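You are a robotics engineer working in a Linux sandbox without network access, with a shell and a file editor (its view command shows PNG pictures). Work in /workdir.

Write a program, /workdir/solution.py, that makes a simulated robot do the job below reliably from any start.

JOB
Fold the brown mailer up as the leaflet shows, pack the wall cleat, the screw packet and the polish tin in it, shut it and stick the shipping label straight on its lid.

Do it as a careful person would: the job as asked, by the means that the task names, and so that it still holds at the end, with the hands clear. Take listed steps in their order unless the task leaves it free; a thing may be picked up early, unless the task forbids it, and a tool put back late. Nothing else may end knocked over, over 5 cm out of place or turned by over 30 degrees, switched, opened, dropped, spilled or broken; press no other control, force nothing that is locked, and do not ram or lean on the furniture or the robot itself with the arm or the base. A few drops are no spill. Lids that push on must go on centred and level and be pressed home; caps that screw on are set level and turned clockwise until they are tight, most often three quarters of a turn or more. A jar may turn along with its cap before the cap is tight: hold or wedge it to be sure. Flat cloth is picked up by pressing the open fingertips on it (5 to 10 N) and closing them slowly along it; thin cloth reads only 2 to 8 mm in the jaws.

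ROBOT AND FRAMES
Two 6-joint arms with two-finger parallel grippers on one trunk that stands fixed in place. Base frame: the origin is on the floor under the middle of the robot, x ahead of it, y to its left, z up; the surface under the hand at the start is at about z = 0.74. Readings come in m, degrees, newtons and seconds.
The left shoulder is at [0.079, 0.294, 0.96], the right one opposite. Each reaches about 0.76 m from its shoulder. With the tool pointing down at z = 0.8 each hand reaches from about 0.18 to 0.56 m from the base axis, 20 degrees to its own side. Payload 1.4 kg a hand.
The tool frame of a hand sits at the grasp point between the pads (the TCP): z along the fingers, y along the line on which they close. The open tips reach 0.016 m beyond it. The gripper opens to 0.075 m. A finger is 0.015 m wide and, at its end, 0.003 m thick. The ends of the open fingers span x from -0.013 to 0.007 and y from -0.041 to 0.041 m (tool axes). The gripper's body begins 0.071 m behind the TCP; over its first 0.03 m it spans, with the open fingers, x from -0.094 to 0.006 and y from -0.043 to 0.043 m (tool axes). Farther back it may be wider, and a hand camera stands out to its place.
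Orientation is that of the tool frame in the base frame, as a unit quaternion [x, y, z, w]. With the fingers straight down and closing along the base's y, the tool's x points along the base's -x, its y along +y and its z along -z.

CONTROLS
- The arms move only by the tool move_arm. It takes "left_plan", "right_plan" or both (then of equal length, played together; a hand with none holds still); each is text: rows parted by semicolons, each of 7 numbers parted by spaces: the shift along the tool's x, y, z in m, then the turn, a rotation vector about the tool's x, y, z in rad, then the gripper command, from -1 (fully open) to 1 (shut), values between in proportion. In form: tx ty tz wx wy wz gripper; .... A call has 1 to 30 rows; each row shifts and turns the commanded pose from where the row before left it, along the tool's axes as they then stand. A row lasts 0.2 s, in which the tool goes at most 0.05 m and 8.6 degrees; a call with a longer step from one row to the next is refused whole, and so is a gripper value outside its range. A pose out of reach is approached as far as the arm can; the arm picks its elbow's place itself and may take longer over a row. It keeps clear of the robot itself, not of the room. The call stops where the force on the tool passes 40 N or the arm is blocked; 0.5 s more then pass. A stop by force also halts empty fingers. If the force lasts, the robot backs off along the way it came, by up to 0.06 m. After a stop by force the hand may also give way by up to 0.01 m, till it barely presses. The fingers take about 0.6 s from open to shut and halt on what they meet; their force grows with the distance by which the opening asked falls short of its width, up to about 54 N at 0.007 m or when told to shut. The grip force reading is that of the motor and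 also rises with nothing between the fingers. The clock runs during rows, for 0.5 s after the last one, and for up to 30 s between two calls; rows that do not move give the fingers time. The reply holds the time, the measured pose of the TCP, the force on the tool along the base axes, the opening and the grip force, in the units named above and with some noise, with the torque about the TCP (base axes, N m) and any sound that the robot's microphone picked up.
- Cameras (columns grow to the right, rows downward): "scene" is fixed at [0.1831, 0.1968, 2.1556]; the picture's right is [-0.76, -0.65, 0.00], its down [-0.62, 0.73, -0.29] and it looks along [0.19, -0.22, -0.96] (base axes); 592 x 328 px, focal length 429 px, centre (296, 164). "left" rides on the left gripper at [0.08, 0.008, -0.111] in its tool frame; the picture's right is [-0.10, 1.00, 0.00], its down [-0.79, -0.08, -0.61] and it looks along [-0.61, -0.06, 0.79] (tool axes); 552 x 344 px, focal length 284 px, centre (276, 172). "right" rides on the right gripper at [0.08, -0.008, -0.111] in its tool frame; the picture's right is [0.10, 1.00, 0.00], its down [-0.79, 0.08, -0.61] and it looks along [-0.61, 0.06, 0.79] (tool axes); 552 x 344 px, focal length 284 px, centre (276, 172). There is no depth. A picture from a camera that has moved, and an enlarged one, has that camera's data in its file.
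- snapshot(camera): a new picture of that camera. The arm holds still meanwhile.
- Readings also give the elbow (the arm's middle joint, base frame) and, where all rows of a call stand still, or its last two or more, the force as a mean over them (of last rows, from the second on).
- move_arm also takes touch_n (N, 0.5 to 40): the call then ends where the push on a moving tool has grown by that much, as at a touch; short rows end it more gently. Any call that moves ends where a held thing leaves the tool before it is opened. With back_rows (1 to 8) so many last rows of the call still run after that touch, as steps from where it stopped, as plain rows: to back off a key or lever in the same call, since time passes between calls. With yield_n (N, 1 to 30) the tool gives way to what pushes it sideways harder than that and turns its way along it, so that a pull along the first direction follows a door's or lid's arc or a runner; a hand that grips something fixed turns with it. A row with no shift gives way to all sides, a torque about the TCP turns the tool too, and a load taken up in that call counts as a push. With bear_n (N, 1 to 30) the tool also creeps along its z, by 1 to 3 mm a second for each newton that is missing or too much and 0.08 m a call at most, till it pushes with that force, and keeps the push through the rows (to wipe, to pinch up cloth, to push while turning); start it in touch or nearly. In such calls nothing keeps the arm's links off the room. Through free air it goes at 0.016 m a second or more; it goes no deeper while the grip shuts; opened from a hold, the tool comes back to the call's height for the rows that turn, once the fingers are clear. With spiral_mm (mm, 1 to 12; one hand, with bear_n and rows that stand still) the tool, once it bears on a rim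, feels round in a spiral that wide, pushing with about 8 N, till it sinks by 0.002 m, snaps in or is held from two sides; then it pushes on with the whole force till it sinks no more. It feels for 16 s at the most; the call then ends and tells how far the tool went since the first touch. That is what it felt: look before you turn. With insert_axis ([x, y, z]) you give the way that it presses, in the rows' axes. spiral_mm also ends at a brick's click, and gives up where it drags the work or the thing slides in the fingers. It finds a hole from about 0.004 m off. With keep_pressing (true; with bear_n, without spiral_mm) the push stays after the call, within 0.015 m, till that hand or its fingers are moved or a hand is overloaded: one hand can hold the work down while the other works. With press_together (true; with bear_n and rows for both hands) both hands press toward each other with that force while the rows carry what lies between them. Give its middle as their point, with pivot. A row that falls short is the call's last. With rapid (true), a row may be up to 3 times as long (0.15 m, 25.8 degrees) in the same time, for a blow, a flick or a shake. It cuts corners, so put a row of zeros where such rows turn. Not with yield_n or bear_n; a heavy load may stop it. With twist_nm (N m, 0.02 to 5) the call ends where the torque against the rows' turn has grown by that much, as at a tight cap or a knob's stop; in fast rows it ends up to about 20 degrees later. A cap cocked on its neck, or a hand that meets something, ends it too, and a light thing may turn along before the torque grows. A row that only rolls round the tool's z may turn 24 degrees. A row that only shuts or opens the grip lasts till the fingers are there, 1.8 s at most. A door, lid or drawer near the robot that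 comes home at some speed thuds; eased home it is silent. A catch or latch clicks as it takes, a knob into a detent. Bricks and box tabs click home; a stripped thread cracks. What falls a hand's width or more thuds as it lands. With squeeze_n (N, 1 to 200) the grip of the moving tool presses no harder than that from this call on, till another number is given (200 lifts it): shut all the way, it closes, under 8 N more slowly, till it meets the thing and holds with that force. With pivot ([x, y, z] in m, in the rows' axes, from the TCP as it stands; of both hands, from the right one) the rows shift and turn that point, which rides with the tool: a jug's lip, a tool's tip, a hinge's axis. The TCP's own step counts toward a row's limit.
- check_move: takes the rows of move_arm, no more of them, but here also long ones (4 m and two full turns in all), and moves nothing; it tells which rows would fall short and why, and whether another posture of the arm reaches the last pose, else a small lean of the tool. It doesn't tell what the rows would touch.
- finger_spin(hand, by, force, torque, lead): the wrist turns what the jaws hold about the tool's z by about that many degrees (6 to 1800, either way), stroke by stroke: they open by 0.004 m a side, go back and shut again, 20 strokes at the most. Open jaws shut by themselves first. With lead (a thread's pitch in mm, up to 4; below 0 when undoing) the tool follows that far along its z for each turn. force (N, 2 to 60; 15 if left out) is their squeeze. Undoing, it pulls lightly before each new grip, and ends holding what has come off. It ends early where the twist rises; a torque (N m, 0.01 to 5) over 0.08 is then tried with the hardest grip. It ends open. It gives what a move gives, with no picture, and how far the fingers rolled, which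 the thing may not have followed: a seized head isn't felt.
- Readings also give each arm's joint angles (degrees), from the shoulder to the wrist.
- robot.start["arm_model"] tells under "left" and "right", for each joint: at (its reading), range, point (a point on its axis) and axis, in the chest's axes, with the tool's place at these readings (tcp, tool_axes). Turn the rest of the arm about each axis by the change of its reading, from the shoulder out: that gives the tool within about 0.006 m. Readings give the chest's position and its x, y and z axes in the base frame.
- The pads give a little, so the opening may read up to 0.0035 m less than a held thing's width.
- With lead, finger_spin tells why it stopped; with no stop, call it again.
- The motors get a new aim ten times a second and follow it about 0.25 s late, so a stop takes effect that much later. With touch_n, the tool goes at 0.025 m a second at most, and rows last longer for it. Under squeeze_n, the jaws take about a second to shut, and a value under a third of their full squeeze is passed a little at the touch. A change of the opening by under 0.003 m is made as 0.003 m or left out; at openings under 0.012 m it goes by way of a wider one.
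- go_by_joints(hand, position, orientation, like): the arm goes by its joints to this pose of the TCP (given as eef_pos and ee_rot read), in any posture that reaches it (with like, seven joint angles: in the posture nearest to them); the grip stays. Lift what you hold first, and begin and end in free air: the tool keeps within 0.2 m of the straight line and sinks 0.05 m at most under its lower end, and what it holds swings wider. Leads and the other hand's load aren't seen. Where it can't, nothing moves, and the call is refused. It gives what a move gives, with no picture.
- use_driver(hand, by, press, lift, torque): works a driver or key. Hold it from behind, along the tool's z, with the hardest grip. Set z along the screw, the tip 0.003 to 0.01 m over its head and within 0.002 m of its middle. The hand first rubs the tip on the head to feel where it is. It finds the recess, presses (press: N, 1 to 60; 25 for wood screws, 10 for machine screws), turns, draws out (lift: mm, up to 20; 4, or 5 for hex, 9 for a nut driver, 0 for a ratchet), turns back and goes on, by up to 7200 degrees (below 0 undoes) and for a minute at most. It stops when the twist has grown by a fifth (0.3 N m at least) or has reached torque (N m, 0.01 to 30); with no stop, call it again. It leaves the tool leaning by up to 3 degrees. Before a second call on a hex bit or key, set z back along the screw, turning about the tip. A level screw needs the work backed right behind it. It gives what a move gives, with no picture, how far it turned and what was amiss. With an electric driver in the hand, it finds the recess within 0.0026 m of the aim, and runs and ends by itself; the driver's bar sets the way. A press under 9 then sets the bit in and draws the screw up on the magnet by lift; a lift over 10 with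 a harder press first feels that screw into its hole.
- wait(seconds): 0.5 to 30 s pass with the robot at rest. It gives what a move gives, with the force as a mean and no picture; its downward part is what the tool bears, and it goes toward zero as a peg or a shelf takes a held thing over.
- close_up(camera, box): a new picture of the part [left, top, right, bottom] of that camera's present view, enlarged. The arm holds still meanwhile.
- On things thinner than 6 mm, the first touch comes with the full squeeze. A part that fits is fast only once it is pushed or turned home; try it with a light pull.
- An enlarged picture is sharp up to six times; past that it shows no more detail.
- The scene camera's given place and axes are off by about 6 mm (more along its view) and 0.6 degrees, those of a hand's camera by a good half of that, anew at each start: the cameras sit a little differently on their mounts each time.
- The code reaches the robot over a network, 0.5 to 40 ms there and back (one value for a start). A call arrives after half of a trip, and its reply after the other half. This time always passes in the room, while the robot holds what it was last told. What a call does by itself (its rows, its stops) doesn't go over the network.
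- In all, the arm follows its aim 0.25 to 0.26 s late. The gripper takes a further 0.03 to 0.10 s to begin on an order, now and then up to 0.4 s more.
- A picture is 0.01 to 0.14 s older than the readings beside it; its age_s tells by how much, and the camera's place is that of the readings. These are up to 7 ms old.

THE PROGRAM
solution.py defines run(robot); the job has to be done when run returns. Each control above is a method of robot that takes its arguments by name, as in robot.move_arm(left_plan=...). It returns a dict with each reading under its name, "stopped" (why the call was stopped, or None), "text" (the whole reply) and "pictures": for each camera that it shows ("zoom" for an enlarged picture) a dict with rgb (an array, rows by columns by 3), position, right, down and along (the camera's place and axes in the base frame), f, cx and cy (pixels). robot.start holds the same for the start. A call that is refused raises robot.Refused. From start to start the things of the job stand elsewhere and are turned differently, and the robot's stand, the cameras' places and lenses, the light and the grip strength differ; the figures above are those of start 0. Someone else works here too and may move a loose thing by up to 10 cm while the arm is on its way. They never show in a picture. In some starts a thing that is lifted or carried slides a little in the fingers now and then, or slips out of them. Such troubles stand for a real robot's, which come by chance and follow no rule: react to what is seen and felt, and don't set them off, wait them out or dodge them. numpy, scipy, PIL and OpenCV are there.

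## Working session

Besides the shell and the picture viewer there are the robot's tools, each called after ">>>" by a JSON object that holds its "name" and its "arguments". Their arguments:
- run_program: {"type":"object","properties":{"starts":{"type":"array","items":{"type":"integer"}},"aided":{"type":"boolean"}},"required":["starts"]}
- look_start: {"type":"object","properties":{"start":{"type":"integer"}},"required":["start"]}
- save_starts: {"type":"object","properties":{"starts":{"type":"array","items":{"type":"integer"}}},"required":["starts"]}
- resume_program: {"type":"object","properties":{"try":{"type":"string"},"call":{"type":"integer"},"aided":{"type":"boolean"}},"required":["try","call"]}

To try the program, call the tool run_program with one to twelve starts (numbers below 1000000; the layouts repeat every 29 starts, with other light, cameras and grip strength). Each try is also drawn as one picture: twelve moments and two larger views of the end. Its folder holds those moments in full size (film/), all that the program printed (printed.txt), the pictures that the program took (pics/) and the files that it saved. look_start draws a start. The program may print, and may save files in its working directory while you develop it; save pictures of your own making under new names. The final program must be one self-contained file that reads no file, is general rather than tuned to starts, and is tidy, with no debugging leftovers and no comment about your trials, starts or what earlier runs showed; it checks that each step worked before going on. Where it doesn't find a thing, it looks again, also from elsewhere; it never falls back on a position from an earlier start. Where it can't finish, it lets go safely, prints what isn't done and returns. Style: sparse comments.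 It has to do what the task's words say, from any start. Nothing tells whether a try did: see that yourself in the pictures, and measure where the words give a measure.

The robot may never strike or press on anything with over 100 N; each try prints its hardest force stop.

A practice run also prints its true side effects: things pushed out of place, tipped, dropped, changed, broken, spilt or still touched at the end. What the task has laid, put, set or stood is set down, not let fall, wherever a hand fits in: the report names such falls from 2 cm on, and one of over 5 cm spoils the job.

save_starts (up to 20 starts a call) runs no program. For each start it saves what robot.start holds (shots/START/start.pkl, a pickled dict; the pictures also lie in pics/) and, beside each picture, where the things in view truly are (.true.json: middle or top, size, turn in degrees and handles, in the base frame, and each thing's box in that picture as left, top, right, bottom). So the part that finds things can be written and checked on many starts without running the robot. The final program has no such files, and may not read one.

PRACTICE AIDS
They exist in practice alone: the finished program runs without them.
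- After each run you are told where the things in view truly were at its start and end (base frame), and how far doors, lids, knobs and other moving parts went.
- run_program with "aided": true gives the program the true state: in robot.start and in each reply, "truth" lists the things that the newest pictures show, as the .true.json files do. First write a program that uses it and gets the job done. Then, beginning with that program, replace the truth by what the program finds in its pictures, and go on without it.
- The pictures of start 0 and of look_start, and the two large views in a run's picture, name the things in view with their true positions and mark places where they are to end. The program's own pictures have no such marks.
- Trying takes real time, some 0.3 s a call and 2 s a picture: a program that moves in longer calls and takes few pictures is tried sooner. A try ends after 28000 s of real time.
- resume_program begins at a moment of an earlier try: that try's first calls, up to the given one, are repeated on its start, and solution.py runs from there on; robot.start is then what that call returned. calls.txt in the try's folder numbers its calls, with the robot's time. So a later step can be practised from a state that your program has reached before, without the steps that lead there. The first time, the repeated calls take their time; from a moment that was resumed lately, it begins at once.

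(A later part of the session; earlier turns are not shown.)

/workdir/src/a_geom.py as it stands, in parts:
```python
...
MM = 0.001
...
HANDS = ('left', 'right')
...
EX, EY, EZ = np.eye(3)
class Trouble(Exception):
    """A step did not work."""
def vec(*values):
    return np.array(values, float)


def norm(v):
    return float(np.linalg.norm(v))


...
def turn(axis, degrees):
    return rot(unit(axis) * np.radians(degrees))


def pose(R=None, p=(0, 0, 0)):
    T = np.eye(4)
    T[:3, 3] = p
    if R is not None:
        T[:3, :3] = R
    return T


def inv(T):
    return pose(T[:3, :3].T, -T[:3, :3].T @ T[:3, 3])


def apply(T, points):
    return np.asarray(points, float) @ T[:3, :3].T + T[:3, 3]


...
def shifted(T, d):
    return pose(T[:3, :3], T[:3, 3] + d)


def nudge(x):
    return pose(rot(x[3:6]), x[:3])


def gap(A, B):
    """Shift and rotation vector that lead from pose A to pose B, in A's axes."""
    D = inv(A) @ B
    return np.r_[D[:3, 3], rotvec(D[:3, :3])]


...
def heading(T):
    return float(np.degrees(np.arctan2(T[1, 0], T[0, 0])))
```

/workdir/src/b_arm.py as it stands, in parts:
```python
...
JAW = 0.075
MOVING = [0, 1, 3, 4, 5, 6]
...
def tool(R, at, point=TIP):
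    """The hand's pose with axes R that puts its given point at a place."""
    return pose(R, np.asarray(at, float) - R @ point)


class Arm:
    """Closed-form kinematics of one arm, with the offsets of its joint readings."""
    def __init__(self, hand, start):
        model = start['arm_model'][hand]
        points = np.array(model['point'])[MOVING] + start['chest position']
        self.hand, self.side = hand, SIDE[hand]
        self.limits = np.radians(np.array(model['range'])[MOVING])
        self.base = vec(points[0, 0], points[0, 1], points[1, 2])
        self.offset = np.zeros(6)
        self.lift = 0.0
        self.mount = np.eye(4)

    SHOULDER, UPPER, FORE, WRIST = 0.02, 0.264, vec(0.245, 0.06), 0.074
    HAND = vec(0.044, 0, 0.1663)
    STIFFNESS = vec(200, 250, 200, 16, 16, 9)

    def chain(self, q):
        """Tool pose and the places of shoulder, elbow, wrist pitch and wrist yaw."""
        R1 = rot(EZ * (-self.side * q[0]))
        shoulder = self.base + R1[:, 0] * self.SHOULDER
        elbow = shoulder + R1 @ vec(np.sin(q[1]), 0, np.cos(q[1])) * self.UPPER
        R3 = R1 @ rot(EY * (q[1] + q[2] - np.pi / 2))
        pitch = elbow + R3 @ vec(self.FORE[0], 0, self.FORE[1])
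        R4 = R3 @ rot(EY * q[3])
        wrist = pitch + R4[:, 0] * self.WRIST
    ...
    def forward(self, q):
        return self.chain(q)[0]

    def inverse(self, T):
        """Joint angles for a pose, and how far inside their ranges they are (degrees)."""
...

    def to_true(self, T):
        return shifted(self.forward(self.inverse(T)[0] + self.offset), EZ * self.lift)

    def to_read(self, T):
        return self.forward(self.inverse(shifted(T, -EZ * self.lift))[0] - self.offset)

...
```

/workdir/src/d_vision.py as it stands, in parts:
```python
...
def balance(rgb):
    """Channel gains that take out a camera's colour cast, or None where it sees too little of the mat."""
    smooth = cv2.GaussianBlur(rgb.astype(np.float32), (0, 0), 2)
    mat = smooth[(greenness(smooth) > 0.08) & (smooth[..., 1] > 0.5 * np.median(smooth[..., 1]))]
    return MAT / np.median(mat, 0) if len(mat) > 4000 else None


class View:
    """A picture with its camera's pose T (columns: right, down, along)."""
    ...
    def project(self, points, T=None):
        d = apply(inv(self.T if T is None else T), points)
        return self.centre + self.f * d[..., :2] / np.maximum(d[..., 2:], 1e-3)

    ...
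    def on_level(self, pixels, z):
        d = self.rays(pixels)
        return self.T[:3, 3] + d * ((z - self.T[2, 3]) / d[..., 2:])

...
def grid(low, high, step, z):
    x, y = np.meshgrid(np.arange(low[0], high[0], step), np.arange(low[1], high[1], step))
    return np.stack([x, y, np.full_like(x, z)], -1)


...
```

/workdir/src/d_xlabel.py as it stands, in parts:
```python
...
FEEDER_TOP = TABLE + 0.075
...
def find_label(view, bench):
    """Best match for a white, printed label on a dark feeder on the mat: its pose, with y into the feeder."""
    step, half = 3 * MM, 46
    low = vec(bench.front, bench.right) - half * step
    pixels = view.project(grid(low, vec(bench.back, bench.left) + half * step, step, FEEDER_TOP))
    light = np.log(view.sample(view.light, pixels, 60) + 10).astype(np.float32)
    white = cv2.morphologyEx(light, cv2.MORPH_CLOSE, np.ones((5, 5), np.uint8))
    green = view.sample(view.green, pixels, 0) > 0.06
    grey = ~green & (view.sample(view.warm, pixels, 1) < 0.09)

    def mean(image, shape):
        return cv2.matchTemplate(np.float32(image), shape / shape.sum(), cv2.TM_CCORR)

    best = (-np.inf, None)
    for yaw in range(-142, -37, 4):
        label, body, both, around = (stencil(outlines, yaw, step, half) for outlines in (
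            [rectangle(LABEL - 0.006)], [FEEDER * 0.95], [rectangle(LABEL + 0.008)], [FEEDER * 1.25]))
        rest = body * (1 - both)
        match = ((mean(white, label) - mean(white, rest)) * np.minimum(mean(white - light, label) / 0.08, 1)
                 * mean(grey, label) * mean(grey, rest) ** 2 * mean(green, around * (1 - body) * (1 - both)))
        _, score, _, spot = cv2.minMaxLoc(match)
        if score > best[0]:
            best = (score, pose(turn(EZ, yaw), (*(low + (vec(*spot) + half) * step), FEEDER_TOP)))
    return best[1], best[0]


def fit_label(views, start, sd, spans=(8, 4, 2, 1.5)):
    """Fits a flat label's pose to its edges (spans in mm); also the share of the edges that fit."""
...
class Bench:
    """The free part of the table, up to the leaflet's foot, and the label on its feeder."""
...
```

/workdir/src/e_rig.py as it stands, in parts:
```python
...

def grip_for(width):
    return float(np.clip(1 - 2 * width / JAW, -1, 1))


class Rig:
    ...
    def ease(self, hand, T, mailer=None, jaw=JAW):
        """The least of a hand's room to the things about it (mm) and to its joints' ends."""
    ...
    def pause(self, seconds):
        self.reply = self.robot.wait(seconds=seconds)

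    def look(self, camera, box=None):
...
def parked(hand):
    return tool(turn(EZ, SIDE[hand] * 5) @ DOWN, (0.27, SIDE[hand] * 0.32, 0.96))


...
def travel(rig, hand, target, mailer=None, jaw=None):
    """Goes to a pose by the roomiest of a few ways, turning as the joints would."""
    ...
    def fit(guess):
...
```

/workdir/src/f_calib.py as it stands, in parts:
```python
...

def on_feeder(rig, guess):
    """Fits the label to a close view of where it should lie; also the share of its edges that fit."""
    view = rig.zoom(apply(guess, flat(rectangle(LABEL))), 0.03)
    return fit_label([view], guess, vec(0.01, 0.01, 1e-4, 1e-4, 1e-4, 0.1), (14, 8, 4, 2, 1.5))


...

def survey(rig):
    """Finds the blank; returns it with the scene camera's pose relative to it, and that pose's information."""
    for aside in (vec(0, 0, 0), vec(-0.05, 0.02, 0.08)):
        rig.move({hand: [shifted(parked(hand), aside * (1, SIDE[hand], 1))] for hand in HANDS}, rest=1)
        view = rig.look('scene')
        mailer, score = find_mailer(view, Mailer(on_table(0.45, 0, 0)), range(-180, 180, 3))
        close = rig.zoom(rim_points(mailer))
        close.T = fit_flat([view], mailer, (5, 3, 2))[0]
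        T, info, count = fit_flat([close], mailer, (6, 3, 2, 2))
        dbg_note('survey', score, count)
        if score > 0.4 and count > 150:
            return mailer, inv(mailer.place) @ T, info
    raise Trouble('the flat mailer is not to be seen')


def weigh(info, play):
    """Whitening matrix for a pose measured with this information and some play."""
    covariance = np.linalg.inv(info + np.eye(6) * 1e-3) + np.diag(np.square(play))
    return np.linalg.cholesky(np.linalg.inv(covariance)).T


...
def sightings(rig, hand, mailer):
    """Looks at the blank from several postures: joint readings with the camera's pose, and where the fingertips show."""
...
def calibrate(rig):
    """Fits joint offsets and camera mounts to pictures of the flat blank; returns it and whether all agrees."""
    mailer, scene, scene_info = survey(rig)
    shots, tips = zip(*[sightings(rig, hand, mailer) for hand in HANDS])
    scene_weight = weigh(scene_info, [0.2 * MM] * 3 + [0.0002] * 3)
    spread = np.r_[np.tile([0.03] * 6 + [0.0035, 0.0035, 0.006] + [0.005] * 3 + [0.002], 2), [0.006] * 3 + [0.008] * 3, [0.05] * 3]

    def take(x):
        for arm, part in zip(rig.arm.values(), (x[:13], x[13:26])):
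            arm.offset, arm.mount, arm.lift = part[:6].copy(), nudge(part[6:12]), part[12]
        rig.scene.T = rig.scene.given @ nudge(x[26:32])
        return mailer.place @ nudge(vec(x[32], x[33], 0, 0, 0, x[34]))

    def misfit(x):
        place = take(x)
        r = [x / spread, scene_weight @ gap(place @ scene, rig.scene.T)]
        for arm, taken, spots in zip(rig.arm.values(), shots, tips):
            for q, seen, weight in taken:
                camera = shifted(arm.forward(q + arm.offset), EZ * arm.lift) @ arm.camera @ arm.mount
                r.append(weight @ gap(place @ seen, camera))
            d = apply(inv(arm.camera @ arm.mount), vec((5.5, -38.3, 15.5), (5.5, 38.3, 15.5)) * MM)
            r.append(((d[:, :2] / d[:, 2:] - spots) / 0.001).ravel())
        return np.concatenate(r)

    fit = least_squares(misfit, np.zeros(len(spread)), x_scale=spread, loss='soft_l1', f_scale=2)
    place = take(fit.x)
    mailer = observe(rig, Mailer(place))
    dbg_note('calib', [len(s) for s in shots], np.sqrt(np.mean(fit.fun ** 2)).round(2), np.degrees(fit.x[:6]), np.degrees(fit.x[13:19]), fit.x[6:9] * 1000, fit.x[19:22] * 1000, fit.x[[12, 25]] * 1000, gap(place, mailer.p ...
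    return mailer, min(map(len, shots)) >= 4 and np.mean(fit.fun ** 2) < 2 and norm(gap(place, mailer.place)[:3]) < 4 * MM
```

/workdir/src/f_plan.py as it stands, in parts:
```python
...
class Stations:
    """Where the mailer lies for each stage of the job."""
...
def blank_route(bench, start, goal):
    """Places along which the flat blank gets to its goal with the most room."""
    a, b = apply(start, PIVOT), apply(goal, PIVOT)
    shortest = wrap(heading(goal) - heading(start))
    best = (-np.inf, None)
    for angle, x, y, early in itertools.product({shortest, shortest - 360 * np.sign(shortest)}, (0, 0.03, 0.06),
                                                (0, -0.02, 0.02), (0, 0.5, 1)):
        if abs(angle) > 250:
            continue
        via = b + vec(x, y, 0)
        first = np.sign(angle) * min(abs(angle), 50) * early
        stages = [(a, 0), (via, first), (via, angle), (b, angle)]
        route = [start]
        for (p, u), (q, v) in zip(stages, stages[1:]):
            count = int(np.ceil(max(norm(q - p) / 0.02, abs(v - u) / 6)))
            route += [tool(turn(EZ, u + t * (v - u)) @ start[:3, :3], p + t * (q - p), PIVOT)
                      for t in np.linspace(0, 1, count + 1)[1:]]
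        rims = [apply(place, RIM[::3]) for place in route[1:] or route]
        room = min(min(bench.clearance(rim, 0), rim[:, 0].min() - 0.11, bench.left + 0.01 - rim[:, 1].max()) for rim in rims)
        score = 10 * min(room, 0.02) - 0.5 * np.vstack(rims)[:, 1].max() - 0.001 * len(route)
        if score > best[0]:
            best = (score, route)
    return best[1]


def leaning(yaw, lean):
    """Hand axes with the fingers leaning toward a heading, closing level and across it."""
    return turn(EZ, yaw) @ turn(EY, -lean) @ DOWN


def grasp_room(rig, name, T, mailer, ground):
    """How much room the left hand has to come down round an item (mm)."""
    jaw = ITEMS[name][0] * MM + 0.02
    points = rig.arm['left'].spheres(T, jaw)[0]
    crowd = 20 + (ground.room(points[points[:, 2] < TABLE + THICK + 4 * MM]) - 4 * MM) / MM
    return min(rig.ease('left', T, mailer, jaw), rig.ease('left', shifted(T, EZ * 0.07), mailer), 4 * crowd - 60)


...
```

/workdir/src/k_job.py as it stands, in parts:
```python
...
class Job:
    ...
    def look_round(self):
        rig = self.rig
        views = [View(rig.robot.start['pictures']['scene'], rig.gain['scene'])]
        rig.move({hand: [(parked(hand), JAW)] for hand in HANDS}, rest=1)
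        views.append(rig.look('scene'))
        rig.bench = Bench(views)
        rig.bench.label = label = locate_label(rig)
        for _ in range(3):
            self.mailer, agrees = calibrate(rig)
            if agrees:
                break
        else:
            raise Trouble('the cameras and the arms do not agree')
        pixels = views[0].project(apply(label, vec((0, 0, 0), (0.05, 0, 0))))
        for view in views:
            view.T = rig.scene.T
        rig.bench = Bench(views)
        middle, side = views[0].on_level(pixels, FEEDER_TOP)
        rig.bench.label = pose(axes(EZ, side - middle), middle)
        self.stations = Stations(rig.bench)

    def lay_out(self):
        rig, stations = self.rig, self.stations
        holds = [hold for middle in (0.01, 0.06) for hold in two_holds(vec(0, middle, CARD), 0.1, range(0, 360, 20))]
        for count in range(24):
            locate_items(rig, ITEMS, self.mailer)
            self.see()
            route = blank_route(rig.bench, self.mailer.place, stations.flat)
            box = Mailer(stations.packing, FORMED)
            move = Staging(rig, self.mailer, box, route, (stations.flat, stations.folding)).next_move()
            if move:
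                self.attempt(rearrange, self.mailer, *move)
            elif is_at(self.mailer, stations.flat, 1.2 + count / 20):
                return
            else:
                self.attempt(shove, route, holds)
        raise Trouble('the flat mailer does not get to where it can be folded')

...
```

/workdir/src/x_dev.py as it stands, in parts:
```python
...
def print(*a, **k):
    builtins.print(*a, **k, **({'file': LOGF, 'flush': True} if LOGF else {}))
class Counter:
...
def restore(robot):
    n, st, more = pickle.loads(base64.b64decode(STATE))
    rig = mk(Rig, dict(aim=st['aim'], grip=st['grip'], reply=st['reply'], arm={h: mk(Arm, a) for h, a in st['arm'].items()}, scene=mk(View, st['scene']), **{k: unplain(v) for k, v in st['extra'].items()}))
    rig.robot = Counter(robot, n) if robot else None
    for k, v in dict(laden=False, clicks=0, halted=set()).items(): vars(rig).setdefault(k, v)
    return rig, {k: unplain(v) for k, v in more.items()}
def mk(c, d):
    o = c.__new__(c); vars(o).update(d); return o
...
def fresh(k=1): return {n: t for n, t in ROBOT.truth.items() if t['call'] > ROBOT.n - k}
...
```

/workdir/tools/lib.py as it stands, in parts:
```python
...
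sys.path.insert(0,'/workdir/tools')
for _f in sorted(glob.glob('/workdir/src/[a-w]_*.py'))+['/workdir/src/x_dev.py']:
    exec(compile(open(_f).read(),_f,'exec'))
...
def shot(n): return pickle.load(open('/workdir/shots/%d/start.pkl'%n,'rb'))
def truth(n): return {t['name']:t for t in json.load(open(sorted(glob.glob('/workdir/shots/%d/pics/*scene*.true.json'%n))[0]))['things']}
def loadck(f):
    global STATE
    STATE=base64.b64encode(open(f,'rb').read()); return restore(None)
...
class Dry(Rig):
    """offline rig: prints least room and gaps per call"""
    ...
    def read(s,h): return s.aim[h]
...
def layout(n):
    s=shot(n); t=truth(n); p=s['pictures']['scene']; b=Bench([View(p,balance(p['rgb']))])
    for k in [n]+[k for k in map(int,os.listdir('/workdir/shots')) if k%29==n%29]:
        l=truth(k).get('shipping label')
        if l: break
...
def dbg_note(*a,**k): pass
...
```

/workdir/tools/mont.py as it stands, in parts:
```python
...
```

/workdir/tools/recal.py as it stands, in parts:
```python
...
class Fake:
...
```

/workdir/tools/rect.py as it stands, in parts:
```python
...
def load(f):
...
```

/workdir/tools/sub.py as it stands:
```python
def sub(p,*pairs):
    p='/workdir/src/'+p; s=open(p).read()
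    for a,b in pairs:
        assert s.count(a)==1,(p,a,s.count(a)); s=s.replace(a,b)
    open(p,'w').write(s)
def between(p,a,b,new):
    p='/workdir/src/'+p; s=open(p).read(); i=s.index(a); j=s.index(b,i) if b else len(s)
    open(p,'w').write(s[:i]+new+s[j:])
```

View /workdir/v/a.png

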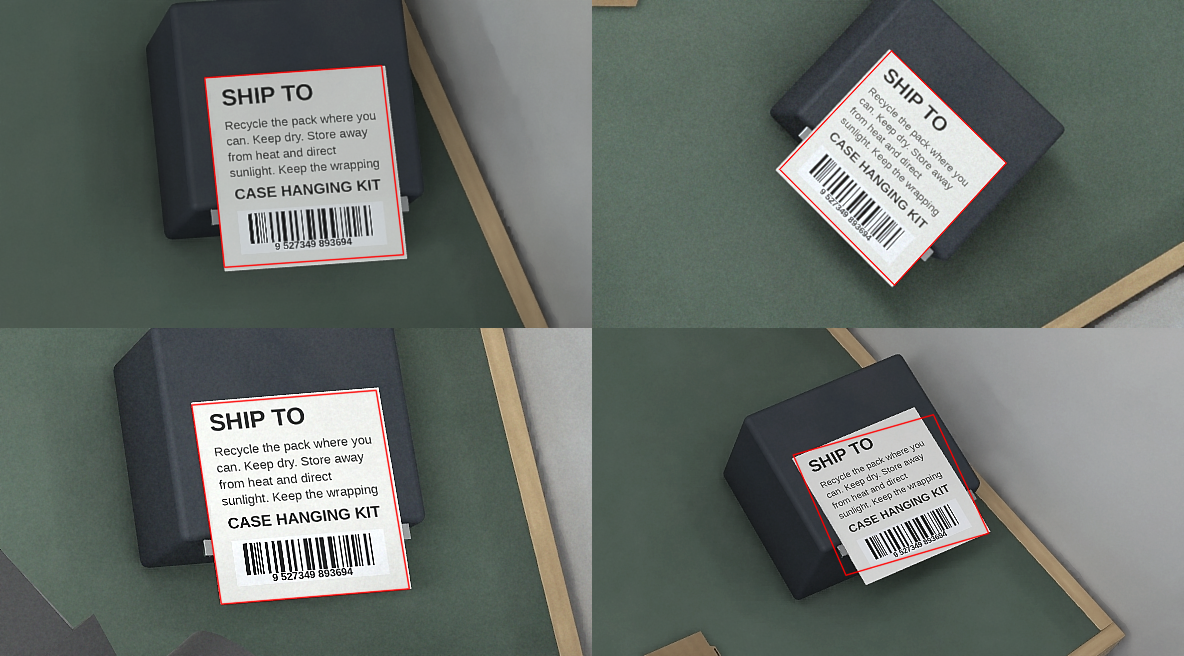

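```bash
cd /workdir && cat > tools/caldata.py <<'E'
src=open('/workdir/tools/recal.py').read().split('for run in')[0]; exec(src)
D={}
if os.path.exists('/tmp/cal.pkl'): D=pickle.load(open('/tmp/cal.pkl','rb'))
for run in sys.argv[1:]:
    rig,st=loadck(f'runs/{run}/ck_1.pkl'); rig.robot=Fake(run)
    for a in rig.arm.values(): a.offset=np.zeros(6); a.lift=0; a.mount=np.eye(4)
    rig.scene.T=rig.scene.given; rig.move=lambda *a,**k:None
    mailer, scene, scene_info = survey(rig)
    shots, tips = zip(*[sightings(rig, hand, mailer) for hand in HANDS])
    n=int(run.split('start')[1]); t=truth(n)['brown mailer']
    D[n]=dict(place=mailer.place,scene=scene,info=scene_info,shots=shots,tips=tips,given=rig.scene.given,arms={h:vars(a) for h,a in rig.arm.items()},truth=(t['centre'],t['yaw']))
pickle.dump(D,open('/tmp/cal.pkl','wb'))
E
python3 tools/caldata.py 080_start{0,1,2,3} 077_start{5,6} 081_start{4,20,22,25}
cat > tools/calfit.py <<'E'
exec(open('/workdir/tools/lib.py').read())
D=pickle.load(open('/tmp/cal.pkl','rb'))
def solve(d,J=[0.03]*6,mean=np.zeros(6),S=[0.006,0.006,0.006,0.008,0.008,0.008],fix=False,M=[0.0035, 0.0035, 0.006] + [0.005] * 3,lift=0.002,extra=None,play=None):
    arms=[mk(Arm,d['arms'][h]) for h in HANDS]
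    sw=weigh(d['info'],[0.2*MM]*3+[0.0002]*3)
    spread=np.r_[np.tile(list(J)+M+[lift],2),S,[0.05]*3]
    def misfit(x):
        place=d['place']@nudge(vec(x[32],x[33],0,0,0,x[34])); T=d['given']@nudge(x[26:32])
        r=[x/spread,sw@gap(place@d['scene'],T)]
        for arm,part,taken,spots in zip(arms,(x[:13],x[13:26]),d['shots'],d['tips']):
            mount=nudge(part[6:12])
            for q,seen,weight in taken:
                qq=q+part[:6]+mean+(extra(arm,q) if extra else 0)
                r.append(weight@gap(place@seen,shifted(arm.forward(qq),EZ*part[12])@arm.camera@mount))
            e=apply(inv(arm.camera@mount),vec((5.5,-38.3,15.5),(5.5,38.3,15.5))*MM)
            r.append(((e[:,:2]/e[:,2:]-spots)/0.001).ravel())
        if fix: r.append((place[:2,3]-d['truth'][0][:2])/0.0005)
        return np.concatenate(r)
    f=least_squares(misfit,np.zeros(35),x_scale=spread,loss='soft_l1',f_scale=2); x=f.x
    place=d['place']@nudge(vec(x[32],x[33],0,0,0,x[34]))
    return x,f,(place[:2,3]-d['truth'][0][:2])*1000
E
cat > /tmp/t1.py <<'E'
exec(open('/workdir/tools/calfit.py').read())
X=[]
for n,d in D.items():
    x0,f0,e0=solve(d,S=[0.006,0.006,0.02,0.01,0.01,0.01])
    x,f,e=solve(d,S=[0.006,0.006,0.02,0.01,0.01,0.01],fix=True); X.append(x)
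    builtins.print(n,'free',e0,'%.0f %.0f'%(2*f0.cost,2*f.cost),np.degrees(x[:6]),np.degrees(x[13:19]),x[[12,25]]*1000,x[26:32]*1000)
X=np.array(X); A=np.vstack([X[:,:13],X[:,13:26]])
np.set_printoptions(precision=2)
builtins.print('mean',np.degrees(A[:,:6].mean(0)),A[:,6:].mean(0)*1000); builtins.print('sd',np.degrees(A[:,:6].std(0)),A[:,6:].std(0)*1000); builtins.print(X[:,26:32].mean(0)*1000,X[:,26:32].std(0)*1000)
E
python3 /tmp/t1.py
```

```text
0 free [0.3 4.2] 68 72 [ 0.1  0.6 -0.5  0.5  0.5 -4. ] [-1.  -0.4  0.6 -0.6 -2.6 -2.1] [ 0.7 -0.2] [ 1.7 -0.2 -2.2  3.3  1.5 -0.6]
1 free [-2. -7.] 86 99 [ 0.1 -1.1  1.6 -1.9 -0.7 -2.2] [-0.8  1.3 -0.9  2.   0.3  0.1] [-0.2  1.3] [-1.5 -0.5  6.1  5.8 -1.5 12.1]
2 free [-1.7 -0.3] 65 66 [-0.4  0.6 -0.3  0.5 -0.5 -2.5] [-0.1 -0.3  0.5 -0.3  1.   2.7] [ 0.6 -0.5] [  3.5   5.4  -0.9   2.7   0.7 -11. ]
3 free [-11.    8.3] 94 170 [-1.2  3.2 -3.3  5.   0.8 -3.8] [-1.9  0.2  0.3  1.6 -3.8  1.5] [2.6 1.2] [ 2.1 -1.5  8.9  2.8 -4.6 -1.4]
5 free [ -4.4 -10.3] 60 85 [ 0.3 -1.2  1.9 -1.6  0.5  1. ] [-0.4  1.4 -1.7  2.5  0.2  1.2] [-1.2  0.7] [-8.9 -1.1  5.5  8.2 -1.3  2.4]
6 free [ 6.2 -4.6] 57 80 [-0.1 -2.1  3.  -3.5 -1.6  0.7] [-1.3 -1.2  1.5 -1.2 -2.9  1.1] [-1.5 -0.9] [-4.9  4.6 -1.5  8.7  2.3 -0.6]
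4 free [ 4.5 -6. ] 78 99 [ 0.8 -1.3  2.  -2.9 -0.5 -1.3] [ 0.3 -0.2  0.3 -0.3  1.4 -2.1] [-0.3 -0.6] [-7.   0.2 -8.5  5.8 -0.8  2.4]
20 free [-3.9 -1.3] 71 78 [-0.5  0.5 -0.1  0.8  0.6 -0.7] [ 0.5  0.3 -0.4  0.4  1.  -3.9] [0.8 0.3] [ 3.7 -9.5  3.4  8.2  5.4 -6.6]
22 free [-8.7  9.1] 67 127 [-0.6  3.9 -4.8  5.9  2.7  0.1] [-0.6  0.1  0.1  1.1  0.1  3.6] [ 4.4 -0.8] [-0.1  8.  11.9 -2.  -1.1  2.5]
25 free [-2.9  7.2] 85 105 [ 0.4  1.9 -2.   2.6  3.7 -2. ] [ 0.8 -0.9  1.1 -1.3  2.4  3.2] [0.9 0. ] [ 2.2  5.8  9.4 -0.6  2.5 -3.5]
mean [-0.28  0.26 -0.06  0.45  0.14 -0.47] [ 0.39 -0.32  1.55  4.3   0.14 -0.57  0.37]
sd [0.71 1.48 1.81 2.32 1.81 2.28] [3.09 2.35 4.44 2.6  4.26 3.58 1.34]
[-0.93  1.12  3.2   4.28  0.3  -0.42] [4.28 4.79 6.04 3.53 2.63 5.85]
```

```bash
cd /workdir && cat > /tmp/t1.py <<'E'
exec(open('/workdir/tools/calfit.py').read())
def solve2(d,J,base=0.01,S=[0.006,0.006,0.012,0.01,0.01,0.01],M=[0.0035, 0.0035, 0.006] + [0.005] * 3,common=False):
    arms=[mk(Arm,d['arms'][h]) for h in HANDS]
    sw=weigh(d['info'],[0.2*MM]*3+[0.0002]*3)
    spread=np.r_[np.tile(list(J)+M+[base,base,0.003],2),S,[0.05]*3]
    def misfit(x):
        place=d['place']@nudge(vec(x[36],x[37],0,0,0,x[38])); T=d['given']@nudge(x[30:36])
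        r=[x/spread,sw@gap(place@d['scene'],T)]
        for arm,part,taken,spots in zip(arms,(x[:15],x[15:30]),d['shots'],d['tips']):
            mount=nudge(part[6:12])
            for q,seen,weight in taken:
                r.append(weight@gap(place@seen,shifted(arm.forward(q+part[:6]),np.r_[x[12:14],part[14]] if common else part[12:])@arm.camera@mount))
            e=apply(inv(arm.camera@mount),vec((5.5,-38.3,15.5),(5.5,38.3,15.5))*MM)
            r.append(((e[:,:2]/e[:,2:]-spots)/0.001).ravel())
        r.append((place[:2,3]-d['truth'][0][:2])/0.0005)
        return np.concatenate(r)
    f=least_squares(misfit,np.zeros(39),x_scale=spread,loss='soft_l1',f_scale=2)
    return f.x,f
for n,d in D.items():
    x,f=solve2(d,[0.015]*3+[0.04]*3); x2,f2=solve2(d,[0.015]*3+[0.04]*3,common=True)
    builtins.print(n,'%.0f %.0f'%(2*f.cost,2*f2.cost),np.degrees(x[:6]),np.degrees(x[15:21]),x[12:15]*1000,x[27:30]*1000,x2[12:14]*1000,x[30:36]*1000, vec(*shot(n)['chest position'])*1000,vec(*shot(n)['chest axes'][0])*1000)
E
python3 /tmp/t1.py
```

```text
0 65 66 [-0.1 -0.   0.4  0.2  0.5 -4.1] [-0.8 -0.   0.1 -0.5 -2.6 -2.1] [ 1.  -3.6  0.2] [-1.2 -1.9  0. ] [-0.2 -3.8] [ 2.4 -0.2 -2.1  3.4  1.  -2.9] [  0.1   0.1 959.9] [1000.    -0.2    0. ]
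1 80 88 [-0.1 -0.1  0.2 -1.6 -0.7 -1.9] [-0.1  0.2  0.7  1.6  0.3  0.3] [-4.6  2.   0.4] [ 8.9 -0.9  0.5] [1.3 6.5] [-1.4 -0.9  6.1  5.9 -2.9  3.9] [  0.1  -0.2 960.1] [1000.    -0.2    0. ]
2 62 63 [-0.   0.2  0.3  0.3 -0.5 -2.5] [-0.5 -0.5  0.7 -0.3  1.   2.7] [4.1 1.2 0.1] [-0.4  2.9 -0.9] [ 1.6 -0.1] [ 2.5  5.3 -0.9  2.7  1.7 -5.2] [ -0.    0.1 960. ] [1000.    -0.2    0. ]
3 82 94 [-0.3  0.7  0.4  3.8  0.6 -3. ] [-0.8  0.3  0.1  1.6 -4.   2.2] [16.9 -0.6 -0.1] [ 6.9 -8.8  1.2] [10.5 -8.4] [ 0.4 -4.   9.3  3.8 -4.8 -3.2] [ -0.1   0.  959.9] [1000.    -0.2    0. ]
5 52 64 [ 0.2 -0.   0.2 -1.2  0.5  1.1] [ 0.2 -0.   0.3  2.   0.2  1.4] [-3.9  2.6  0.4] [ 8.9 -1.1  0.1] [4.1 9.3] [-7.7 -0.5  5.4  8.1 -2.2 -2.8] [ -0.   -0.  960.2] [1000.    -0.2    0. ]
6 58 61 [-0.7 -0.2  0.3 -2.7 -1.5  0.3] [-1.2 -0.6  0.5 -0.9 -2.8  1. ] [-10.1   1.5   0.3] [-3.5 -1.3 -1. ] [-6.7  3.7] [-4.9  5.2 -1.5  8.6  2.2 -2.8] [ -0.1  -0.2 960. ] [1000.    -0.2    0. ]
4 74 80 [ 0.   0.1  0.  -2.3 -0.4 -1.7] [-0.1 -0.6  0.6 -0.3  1.4 -2.5] [-9.7  0.7  0.6] [-0.4  4.4 -1. ] [-4.4  5.3] [-7.1  0.  -8.5  5.8 -1.2 -1.2] [  0.   -0.2 960.1] [1000.    0.    0.]
20 68 70 [ 0.   0.1  0.5  0.6  0.6 -0.6] [ 0.1 -0.4  0.5  0.2  1.  -4. ] [5.1 1.4 0.7] [1.8 4.3 0.1] [3.3 1.8] [ 3.1 -9.3  3.4  8.   6.   0.3] [ -0.3   0.1 959.9] [1000.    -0.2    0. ]
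22 59 65 [0.5 0.7 0.1 4.3 2.5 1.2] [ 0.1 -0.3  0.3  1.3  0.   4. ] [17.1 -0.5  0.2] [ 6.1 -5.5 -2.1] [ 8.8 -8.6] [ 2.2  6.9 12.2 -1.9 -1.3 -0.5] [ -0.1  -0.1 960.1] [1000.    -0.2    0. ]
25 79 86 [ 0.6  0.2  0.4  1.9  3.6 -2. ] [ 0.7 -0.4  0.5 -1.1  2.4  3.3] [ 8.2 -5.1 -0.4] [-2.2 -1.7  0.3] [ 2.7 -6.9] [ 2.5  5.8  9.4 -0.7  2.7 -0.7] [  0.1  -0.2 959.9] [1000.    -0.2    0. ]
```

```bash
cd /workdir && cat > /tmp/t1.py <<'E'
exec(open('/workdir/tools/lib.py').read())
for n in (0,1,3,6,22,25):
    s=shot(n)
    for h in HANDS:
        a=Arm(h,s); m=s['arm_model'][h]; q=np.radians(np.array(s[h+'_joint angles'])[MOVING]); T=pose(Rotation.from_quat(s[h+'_ee_rot']).as_matrix(), s[h+'_eef_pos'])
        builtins.print(n,h[0],a.base*1000,(a.forward(q)[:3,3]-T[:3,3])*1000,np.degrees(a.inverse(T)[0]-q),T[:3,3]*1000,np.degrees(q), (np.array(m['tcp'])+s['chest position']-T[:3,3])*1000)
E
python3 /tmp/t1.py
```

```text
0 l [ 60.1 300.1 959.9] [ 0.2  0.1 -0.3] [ 0.  -0.1  0.   0.   0.   0.1] [346.5 192.1 955.5] [18.2 16.4 91.3 71.9 90.1 17.6] [ 0.2  0.1 -0.1]
0 r [  60.1 -299.9  959.9] [ 0.1  0.1 -0.3] [-0.  -0.1  0.1 -0.   0.   0. ] [ 309.3 -126.4  955.8] [30.5 14.9 93.2 71.5 89.6 29.9] [ 0.3  0.3 -0.2]
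1 l [ 60.1 299.8 960.1] [ 0.2 -0.1  0.1] [0.  0.  0.  0.  0.1 0.1] [369.  289.7 955.5] [ 1.9 17.6 89.7 72.3 90.4  1.4] [0.1 0.  0.1]
1 r [  60.1 -300.2  960.1] [ 0.3 -0.1  0.1] [ 0.1 -0.   0.  -0.   0.   0.1] [270.1 -41.4 955.8] [45.3 19.7 86.9 72.9 89.5 44.8] [ 0.1 -0.1  0.1]
3 l [ 59.9 300.  959.9] [-0.2  0.1  0.1] [ 0. -0.  0. -0. -0.  0.] [ 265.1  449.6 1013.6] [-30.8   4.8  92.   83.6  90.5 -30.2] [-0.2  0.   0. ]
3 r [  59.9 -300.   959.9] [-0.5  0.   0. ] [-0.   0.  -0.  -0.1  0.   0. ] [ 362.8 -214.5  955.5] [13.8 18.5 88.5 72.7 89.7 13.2] [-0.3 -0.1  0.1]
6 l [ 59.9 299.8 960. ] [-0.3 -0.2 -0.5] [-0.1  0.  -0.1  0.1 -0.1  0.1] [318.9 104.9 955.8] [33.  19.2 87.6 72.8 90.3 32.4] [-0.3 -0.1 -0.3]
6 r [  59.9 -300.2  960. ] [-0.2 -0.3 -0.3] [ 0.   0.1 -0.1  0.1  0.  -0. ] [ 308.9 -128.1  995.8] [30.3 14.6 84.5 80.5 89.7 29.9] [-0.3 -0.1 -0.1]
22 l [ 59.9 299.9 960.1] [-0.2 -0.  -0.1] [ 0.  -0.1  0.  -0.1  0.1 -0. ] [322.2  89.2 956. ] [34.4 21.8 84.  73.8 89.6 34. ] [-0.1 -0.2  0.2]
22 r [  59.9 -300.1  960.1] [-0.2  0.4  0.4] [-0.1  0.   0.1 -0.1  0.1  0.1] [ 303.3 -140.1  983.9] [29.  12.1 90.2 77.3 89.5 28.4] [-0.2  0.2  0.3]
25 l [ 60.1 299.8 959.9] [0.2 0.1 0.1] [ 0.  -0.   0.  -0.  -0.   0.1] [347.2 192.4 955.4] [18.2 16.4 91.2 71.9 90.4 17.7] [-0.1  0.   0. ]
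25 r [  60.1 -300.2  959.9] [ 0.4 -0.  -0. ] [ 0.  -0.1  0.1 -0.1 -0.   0.1] [320.3 -98.9 955.7] [33.6 20.3 86.  73.3 90.2 33.1] [ 0.1  0.1 -0.1]
```

```bash
cd /workdir && cat > tools/calfit.py <<'E'
exec(open('/workdir/tools/lib.py').read())
D=pickle.load(open('/tmp/cal.pkl','rb'))
def solve(d,model,P,fix=True,S=[0.006,0.006,0.012,0.01,0.01,0.01],M=[0.0035, 0.0035, 0.006] + [0.005] * 3):
    arms=[mk(Arm,d['arms'][h]) for h in HANDS]; n=len(P)+6
    sw=weigh(d['info'],[0.2*MM]*3+[0.0002]*3)
    spread=np.r_[np.tile(M+list(P),2),S,[0.05]*3]
    def misfit(x,parts=False):
        place=d['place']@nudge(vec(x[-3],x[-2],0,0,0,x[-1])); T=d['given']@nudge(x[-9:-3])
        r=[x/spread,sw@gap(place@d['scene'],T)]; E=[]
        for arm,part,taken,spots in zip(arms,(x[:n],x[n:2*n]),d['shots'],d['tips']):
            mount=nudge(part[:6])
            for q,seen,weight in taken:
                g=gap(place@seen,model(arm,q,part[6:])@arm.camera@mount); r.append(weight@g); E.append(g)
            e=apply(inv(arm.camera@mount),vec((5.5,-38.3,15.5),(5.5,38.3,15.5))*MM)
            r.append(((e[:,:2]/e[:,2:]-spots)/0.001).ravel())
        if parts: return np.array(E),(place[:2,3]-d['truth'][0][:2])*1000
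        if fix: r.append((place[:2,3]-d['truth'][0][:2])/0.0005)
        return np.concatenate(r)
    f=least_squares(misfit,np.zeros(len(spread)),x_scale=spread,loss='soft_l1',f_scale=2)
    return f.x,2*f.cost,*misfit(f.x,True)
Q0=np.radians([15,35,80,65,90,15])
W=vec(0,0,0,1,1,1)
def A(arm,q,p): return shifted(arm.forward(q+p[:6]),p[6:9])
def B(arm,q,p): return shifted(arm.forward(q+p[:6]),p[6:9]+arm.forward(Q0)[:3,3]-arm.forward(Q0+p[:6]*W)[:3,3])
def C(arm,q,p): return pose(arm.forward(q+p[:6])[:3,:3],arm.forward(q+p[:6]*(1-W))[:3,3]+p[6:9])
E
cat > /tmp/t1.py <<'E'
exec(open('/workdir/tools/calfit.py').read())
P=[0.006]*3+[0.04]*3+[0.002]*3
for name,m in (('A',A),('B',B),('C',C)):
    R=[solve(d,m,P) for d in D.values()]
    builtins.print(name,np.array([r[1] for r in R]).round(0),sum(r[1] for r in R).round(0),np.vstack([r[2] for r in R]).std(0)*1000)
E
python3 /tmp/t1.py
```

```text
A [ 72.  94.  66. 130.  66.  84.  89.  75.  94.  98.] 867.0 [1.2 1.  1.1 4.4 3.7 3.4]
B [69. 83. 65. 92. 53. 75. 76. 74. 71. 96.] 756.0 [1.2 1.  1.1 4.5 3.8 3.5]
C [103. 115.  67. 204.  86. 141. 114.  85. 147. 137.] 1198.0 [1.5 1.8 1.6 4.7 4.1 3.5]
```

```bash
cd /workdir && cat > /tmp/t1.py <<'E'
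exec(open('/workdir/tools/calfit.py').read())
P=[0.006]*3+[0.04]*3+[0.002]*3
def test(name,m,P=P):
    R=[]
    for n,d in D.items():
        global N; N=n; R.append(solve(d,m,P))
    X=np.array([r[0] for r in R]); k=len(P)+6; X=np.vstack([X[:,:k],X[:,k:2*k]])
    builtins.print(name,np.array([r[1] for r in R]).round(0),sum(r[1] for r in R).round(0),np.vstack([r[2] for r in R]).std(0)*1000,'\n   mean',X[:,6:].mean(0)*1000,'sd',X[:,6:].std(0)*1000,flush=True)
    return R
START={(n,h):np.radians(np.array(shot(n)[h+'_joint angles'])[MOVING]) for n in D for h in HANDS}
def Bs(arm,q,p):
    Q0=START[N,arm.hand]
    return shifted(arm.forward(q+p[:6]),p[6:9]+arm.forward(Q0)[:3,3]-arm.forward(Q0+p[:6]*W)[:3,3])
def Ba(arm,q,p):
    Q0=START[N,arm.hand]
    return shifted(arm.forward(q+p[:6]),p[6:9]+arm.forward(Q0)[:3,3]-arm.forward(Q0+p[:6])[:3,3])
def By(arm,q,p):
    Q=np.r_[q[0],Q0[1:]]
    return shifted(arm.forward(q+p[:6]),p[6:9]+arm.forward(Q)[:3,3]-arm.forward(Q+p[:6]*W)[:3,3])
test('Bs',Bs); test('Ba',Ba); test('By',By)
for q in ([0,20,88,72,90,0],[30,20,88,72,90,30]):
    Q0=np.radians(q); test(str(q),B)
E
time python3 /tmp/t1.py
```

```text
Bs [69. 89. 66. 92. 58. 83. 76. 75. 83. 96.] 787.0 [1.2 1.1 1.1 4.6 3.8 3.5] 
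   mean [-2.8  0.4  2.7  8.7  2.  -6.5  0.4  0.1 -0.1] sd [ 3.8  2.7  1.6 33.3 31.2 40.9  1.3  4.   0.7]
Ba [70. 95. 67. 91. 59. 73. 76. 76. 85. 91.] 783.0 [1.2 1.  1.1 4.5 3.6 3.4] 
   mean [-2.   0.9  2.2  8.8  1.9 -5.8  0.3 -0.1 -0.6] sd [ 5.7  3.7  1.1 33.  31.3 41.1  1.1  4.5  0.9]
By [ 80.  98.  65. 153.  66.  97.  90.  85. 102. 115.] 952.0 [1.5 1.1 1.4 4.7 4.  3.5] 
   mean [-3.2  0.   4.7  7.   2.4 -6.8  0.9  0.4  0.3] sd [ 5.4  1.8  6.8 30.2 31.  42.6  2.1  3.3  1.1]
[0, 20, 88, 72, 90, 0] [70. 82. 65. 86. 53. 71. 76. 73. 64. 95.] 734.0 [1.2 1.  1.1 4.5 3.7 3.5] 
   mean [-2.3 -0.1  2.8  9.4  1.8 -6.1 -0.1  0.4 -0.1] sd [ 4.7  2.2  2.5 34.  31.1 41.2  0.8  2.2  0.6]
[30, 20, 88, 72, 90, 30] [ 69.  85.  66. 103.  55.  82.  78.  76.  80. 100.] 795.0 [1.2 1.1 1.1 4.5 3.8 3.5] 
   mean [-2.9  0.3  3.1  8.5  2.  -6.6  0.2  0.4 -0. ] sd [ 4.7  2.3  2.1 33.2 31.2 40.9  1.3  4.1  0.9]
real	2m40.425s
user	2m39.437s
sys	0m0.100s
```

```bash
cd /workdir && cat > /tmp/e.py <<'E'
exec(open('tools/sub.py').read())
sub('b_arm.py',('        self.lift = 0.0\n','        self.shift = np.zeros(3)\n'),
('self.offset), EZ * self.lift)','self.offset), self.shift)'),('shifted(T, -EZ * self.lift)','shifted(T, -self.shift)'),
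('''    STIFFNESS = vec(200, 250, 200, 16, 16, 9)
''','''    STIFFNESS = vec(200, 250, 200, 16, 16, 9)
    HOME = np.radians((0, 20, 88, 72, 90, 0))
'''),
('''    def to_true(self, T):
''','''    def adjust(self, offset, shift, mount):
        """Takes over a calibration; in the home posture the wrist's offsets turn the hand without shifting it."""
        bent = self.forward(self.HOME + offset * (0, 0, 0, 1, 1, 1))
        self.offset, self.shift, self.mount = offset.copy(), shift + (self.forward(self.HOME) - bent)[:3, 3], nudge(mount)

    def to_true(self, T):
'''))
between('f_calib.py','    spread = np.r_[np.tile','        r = [x / spread','''    each_arm = [0.006] * 3 + [0.04] * 3 + [0.002, 0.003, 0.0015] + [0.0035, 0.0035, 0.006] + [0.005] * 3
    spread = np.r_[each_arm, each_arm, [0.006, 0.006, 0.01] + [0.007] * 3, [0.05] * 3]

    def take(x):
        for arm, part in zip(rig.arm.values(), (x[:15], x[15:30])):
            arm.adjust(part[:6], part[6:9], part[9:])
        rig.scene.T = rig.scene.given @ nudge(x[30:36])
        return mailer.place @ nudge(vec(x[36], x[37], 0, 0, 0, x[38]))

    def misfit(x):
        place = take(x)
''')
sub('f_calib.py',('EZ * arm.lift)','arm.shift)'),
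("np.degrees(fit.x[13:19]), fit.x[6:9] * 1000, fit.x[19:22] * 1000, fit.x[[12, 25]] * 1000, gap(place, mailer.place) * 1000)","np.degrees(fit.x[15:21]), fit.x[6:9] * 1000, fit.x[21:24] * 1000, fit.x[30:36] * 1000)"))
sub('x_dev.py',("    rig.robot = Counter(robot, n) if robot else None\n","    rig.robot = Counter(robot, n) if robot else None\n    for a in rig.arm.values(): vars(a).setdefault('shift', EZ * vars(a).get('lift', 0))\n"))
E
python3 /tmp/e.py; sed -i 's/a.lift=0/a.shift=np.zeros(3)/' tools/recal.py tools/caldata.py
sed -i "s/builtins.print(run,ok,.*/t=truth(int(run.split('start')[1]))['brown mailer']; builtins.print('    ',run,ok,(m.place[:2,3]-t['centre'][:2])*1000,round(heading(m.place)-t['yaw'],1))/" tools/recal.py
python3 tools/recal.py 080_start{0,1,2,3} 077_start{5,6} 081_start{4,20,22,25}
```

```text
calib [8, 8] 0.72 [-0.1  0.   0.2  0.4  0.5 -4. ] [-0.6  0.  -0.1 -0.4 -2.6 -1.9] [-0.8 -0.2  0.1] [ 1.   1.  -0.3] [ 3.5 -1.1 -1.8  3.6  0.9 -3.9]
     080_start0 True [ 0.  -1.5] 0.0
calib [8, 8] 0.77 [-0.2  0.   0.1 -1.6 -0.7 -1.9] [-0.1  0.1  0.3  2.   0.3  0.2] [ 0.1  1.5 -0.2] [-0.3 -1.7  0.1] [-1.5 -0.3  5.9  5.5 -2.8  2. ]
     080_start1 True [-1.   0.4] -0.2
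calib [8, 8] 0.69 [-0.2  0.2  0.1  0.6 -0.5 -2.5] [-0.3 -0.1  0.3 -0.2  1.1  2.8] [ 0.8  0.7 -0.4] [-0.2 -0.3 -0.5] [ 3.2  5.1 -0.9  2.6  1.3 -7.2]
     080_start2 True [-0.  -0.2] -0.3
calib [8, 8] 0.80 [-0.2  0.3  0.3  4.3  0.6 -2.9] [-0.5  0.  -0.   2.  -4.   2.4] [-0.3  0.7 -0.1] [-0.   0.4  1.1] [ 1.5 -5.2  9.3  4.2 -4.1 -4.6]
     080_start3 True [-0.1 -2.4] 0.4
calib [8, 8] 0.61 [ 0.1  0.1  0.  -1.1  0.5  1. ] [ 0.1 -0.1  0.1  2.3  0.1  1.3] [ 0.6  1.  -0.3] [-0.1 -1.9  0.6] [-6.3  0.1  5.2  7.6 -1.9 -2.6]
     077_start5 True [ 0.8 -2. ] -0.4
calib [8, 8] 0.71 [-0.6  0.1  0.  -2.8 -1.5  0.5] [-0.8 -0.1  0.1 -0.9 -2.8  1.3] [ 0.7 -4.  -0.3] [-0.3  2.5 -0.4] [-3.3  4.5 -1.7  8.   2.5 -4.5]
     077_start6 True [-0.4 -2. ] 0.2
calib [8, 8] 0.75 [-0.1  0.1  0.  -2.4 -0.4 -1.8] [-0.1 -0.2  0.2 -0.2  1.4 -2.6] [ 0.5  1.1 -0.5] [ 0.1 -1.6 -0.5] [-6.4 -1.  -8.4  5.6 -1.2 -2. ]
     081_start4 True [1.1 0.7] -0.3
calib [8, 8] 0.73 [-0.1  0.1  0.2  0.9  0.5 -0.6] [ 0.1 -0.2  0.2  0.3  1.  -4. ] [0.1 3.8 0. ] [-0.6 -1.3  0.4] [ 3.7 -9.3  3.3  7.3  5.2 -0.1]
     081_start20 True [-0.6  0.7] -0.2
calib [6, 8] 0.70 [0.3 0.1 0.2 4.9 2.5 1. ] [-0.  -0.1  0.   1.5  0.   4. ] [-0.9  3.6  0.3] [ 1.2 -2.1 -1. ] [ 2.8  5.5 12.7 -1.5 -1.   0.6]
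     081_start22 True [ 2.2 -0.2] -0.4
calib [8, 8] 0.82 [ 0.4 -0.   0.2  2.3  3.6 -2.2] [ 0.3 -0.1  0.1 -0.9  2.4  3.1] [-0.5  6.8  0.2] [ 0.7 -3.9 -0.3] [ 2.8  4.7  9.5 -0.3  2.4  1.1]
     081_start25 True [1.2 1.1] -0.3
```

```bash
cd /workdir && cat > /tmp/e.py <<'E'
exec(open('tools/sub.py').read())
between('f_calib.py','def on_feeder(','def survey(','''def on_feeder(rig, spot, mailer):
    """Fits the label to the right hand's view of a spot; also the share of its edges that fit."""
    arm = rig.arm['right']
    yaw = np.degrees(np.arctan2(*(spot - arm.base)[1::-1]))
    poses = [tool(leaning(yaw + more, lean), spot, apply(arm.camera, (0, -0.07, 0.27)))
             for lean in (0, 10, -10, 20, 30) for more in (0, 30)]
    travel(rig, 'right', max(poses, key=lambda T: min(rig.ease('right', T, mailer), 40)), mailer, JAW)
    rig.pause(0.5)
    view, sd = rig.look('right'), vec(0.015, 0.015, 0.002, 0.008, 0.008, 0.15)
    label, share = max((fit_label([view], pose(turn(EZ, yaw), spot), sd, (20, 12, 6, 3, 2)) for yaw in range(-130, -49, 16)),
                       key=lambda fit: fit[1])
    dbg_note('label', share, spot * 1000, label[:3, 3] * 1000, heading(label), label[:2, 2] * 1000, fresh().get('shipping label', {}).get('centre'))
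    return pose(turn(EZ, heading(label)), view.on_level(view.project(label[:3, 3]), FEEDER_TOP)), share


def locate_label(rig, mailer):
    """Looks closely where the label was last seen, then where other views suggest that it is."""
    def spots():
        if rig.bench.label is not None:
            yield rig.bench.label[:3, 3]
        for aside in (vec(0, 0, 0), vec(-0.04, 0.15, 0.03), vec(0.04, -0.06, 0.05)):
            for camera in ('scene', 'right'):
                travel(rig, 'right', shifted(parked('right'), aside), mailer, JAW)
                yield find_label(rig.look(camera), rig.bench)[:3, 3]

    for spot in spots():
        label, share = on_feeder(rig, spot, mailer)
        if 0.3 < share < 0.8 or share >= 0.8 and norm(label[:3, 3] - spot) > 0.02:
            label, share = on_feeder(rig, label[:3, 3], mailer)
        if share > 0.7:
            rig.bench.label = label
            return label
    raise Trouble('the label is not to be seen')


''')
sub('d_xlabel.py',('    return best[1], best[0]\n','    return best[1]\n'),
('range(-142, -37, 4)','range(-134, -45, 4)'),
("low = vec(bench.front, bench.right) - half * step\n    pixels = view.project(grid(low, vec(bench.back, bench.left) + half * step, step, FEEDER_TOP))",
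 "low = vec(bench.front, bench.right) - half * step\n    pixels = view.project(grid(low, vec(bench.back, (bench.left + bench.right) / 2) + half * step, step, FEEDER_TOP))"))
between('k_job.py','        rig.bench.label = label = locate_label(rig)\n        for _ in range(3):\n            self.mailer, ag','    def lay_out','''        for _ in range(3):
            self.mailer, agrees = calibrate(rig)
            if agrees:
                break
        else:
            raise Trouble('the cameras and the arms do not agree')
        for view in views:
            view.T = rig.scene.T
        rig.bench = Bench(views)
        locate_label(rig, self.mailer)
        travel(rig, 'right', parked('right'))
        self.stations = Stations(rig.bench)

''')
s=open('src/f_plan.py').read(); i=s.index('def leaning('); j=s.index('def grasp_room'); blk=s[i:j]; open('src/f_plan.py','w').write(s[:i]+s[j:])
sub('e_rig.py',('def grip_for(',blk+'def grip_for('))
E
python3 /tmp/e.py; cat > /tmp/t1.py <<'E'
exec(open('/workdir/tools/lib.py').read())
for n in range(29):
    b,m,_=layout(n); rig=Dry(); rig.bench=b; spot=b.label[:3,3]; arm=rig.arm['right']; 
    s=shot(n); arm.camera=inv(pose(Rotation.from_quat(s['right_ee_rot']).as_matrix(), s['right_eef_pos']))@View(s['pictures']['right']).given
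    yaw = np.degrees(np.arctan2(*(spot - arm.base)[1::-1]))
    P=[(lean,more,rig.ease('right',tool(leaning(yaw + more, lean), spot, apply(arm.camera, (0, -0.07, 0.27))))) for lean in (0, 10, -10, 20, 30) for more in (0, 30)]
    p=s['pictures']['scene']; g=find_label(View(p,balance(p['rgb'])),b)
    builtins.print(n,'%d %d %.0f'%max(P,key=lambda p:min(p[2],40)),[round(rig.ease('right',shifted(parked('right'),a))) for a in (vec(0, 0, 0), vec(-0.04, 0.15, 0.03), vec(0.04, -0.06, 0.05))],(g[:2,3]-spot[:2])*1000,end=' | ' if n%3<2 else '\n')
E
python3 /tmp/t1.py
```

```text
0 10 0 47 [40, 19, 4] [-2. 12.] | 1 20 0 45 [40, 19, 4] [-7.  2.] | 2 10 0 62 [40, 19, 4] [-2. 10.]
3 10 0 69 [40, 19, 4] [-8.  4.] | 4 0 0 41 [40, 19, 4] [ 3. -6.] | 5 0 0 50 [40, 19, 4] [  2. -12.]
6 20 0 92 [40, 19, 4] [-6.  2.] | 7 10 0 63 [40, 19, 4] [-2.  0.] | 8 10 0 45 [40, 19, 4] [11. 10.]
9 0 30 50 [40, 19, 4] [ 46. -39.] | 10 10 0 80 [40, 19, 4] [ 2. -8.] | 11 10 0 80 [40, 19, 4] [  5. -16.]
12 10 0 41 [40, 19, 4] [4. 1.] | 13 10 0 59 [40, 19, 4] [ 7. -8.] | 14 0 0 48 [40, 19, 4] [14.  5.]
15 10 0 82 [40, 19, 4] [-4.  3.] | 16 10 0 68 [40, 19, 4] [-7.  2.] | 17 10 0 46 [40, 19, 4] [ 2. -6.]
18 10 0 82 [40, 19, 4] [ 2. -2.] | 19 0 0 42 [40, 19, 4] [-3.  9.] | 20 30 0 55 [40, 19, 4] [-9. 24.]
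21 10 0 58 [40, 19, 4] [-4. 12.] | 22 0 30 44 [40, 19, 4] [9. 6.] | 23 0 0 48 [40, 19, 4] [223. 290.]
24 0 0 42 [40, 19, 4] [12.  7.] | 25 0 0 51 [40, 19, 4] [6. 9.] | 26 0 0 47 [40, 19, 4] [2. 9.]
27 0 0 50 [40, 19, 4] [-7.  8.] | 28 10 0 69 [40, 19, 4] [16.  2.] | 
```

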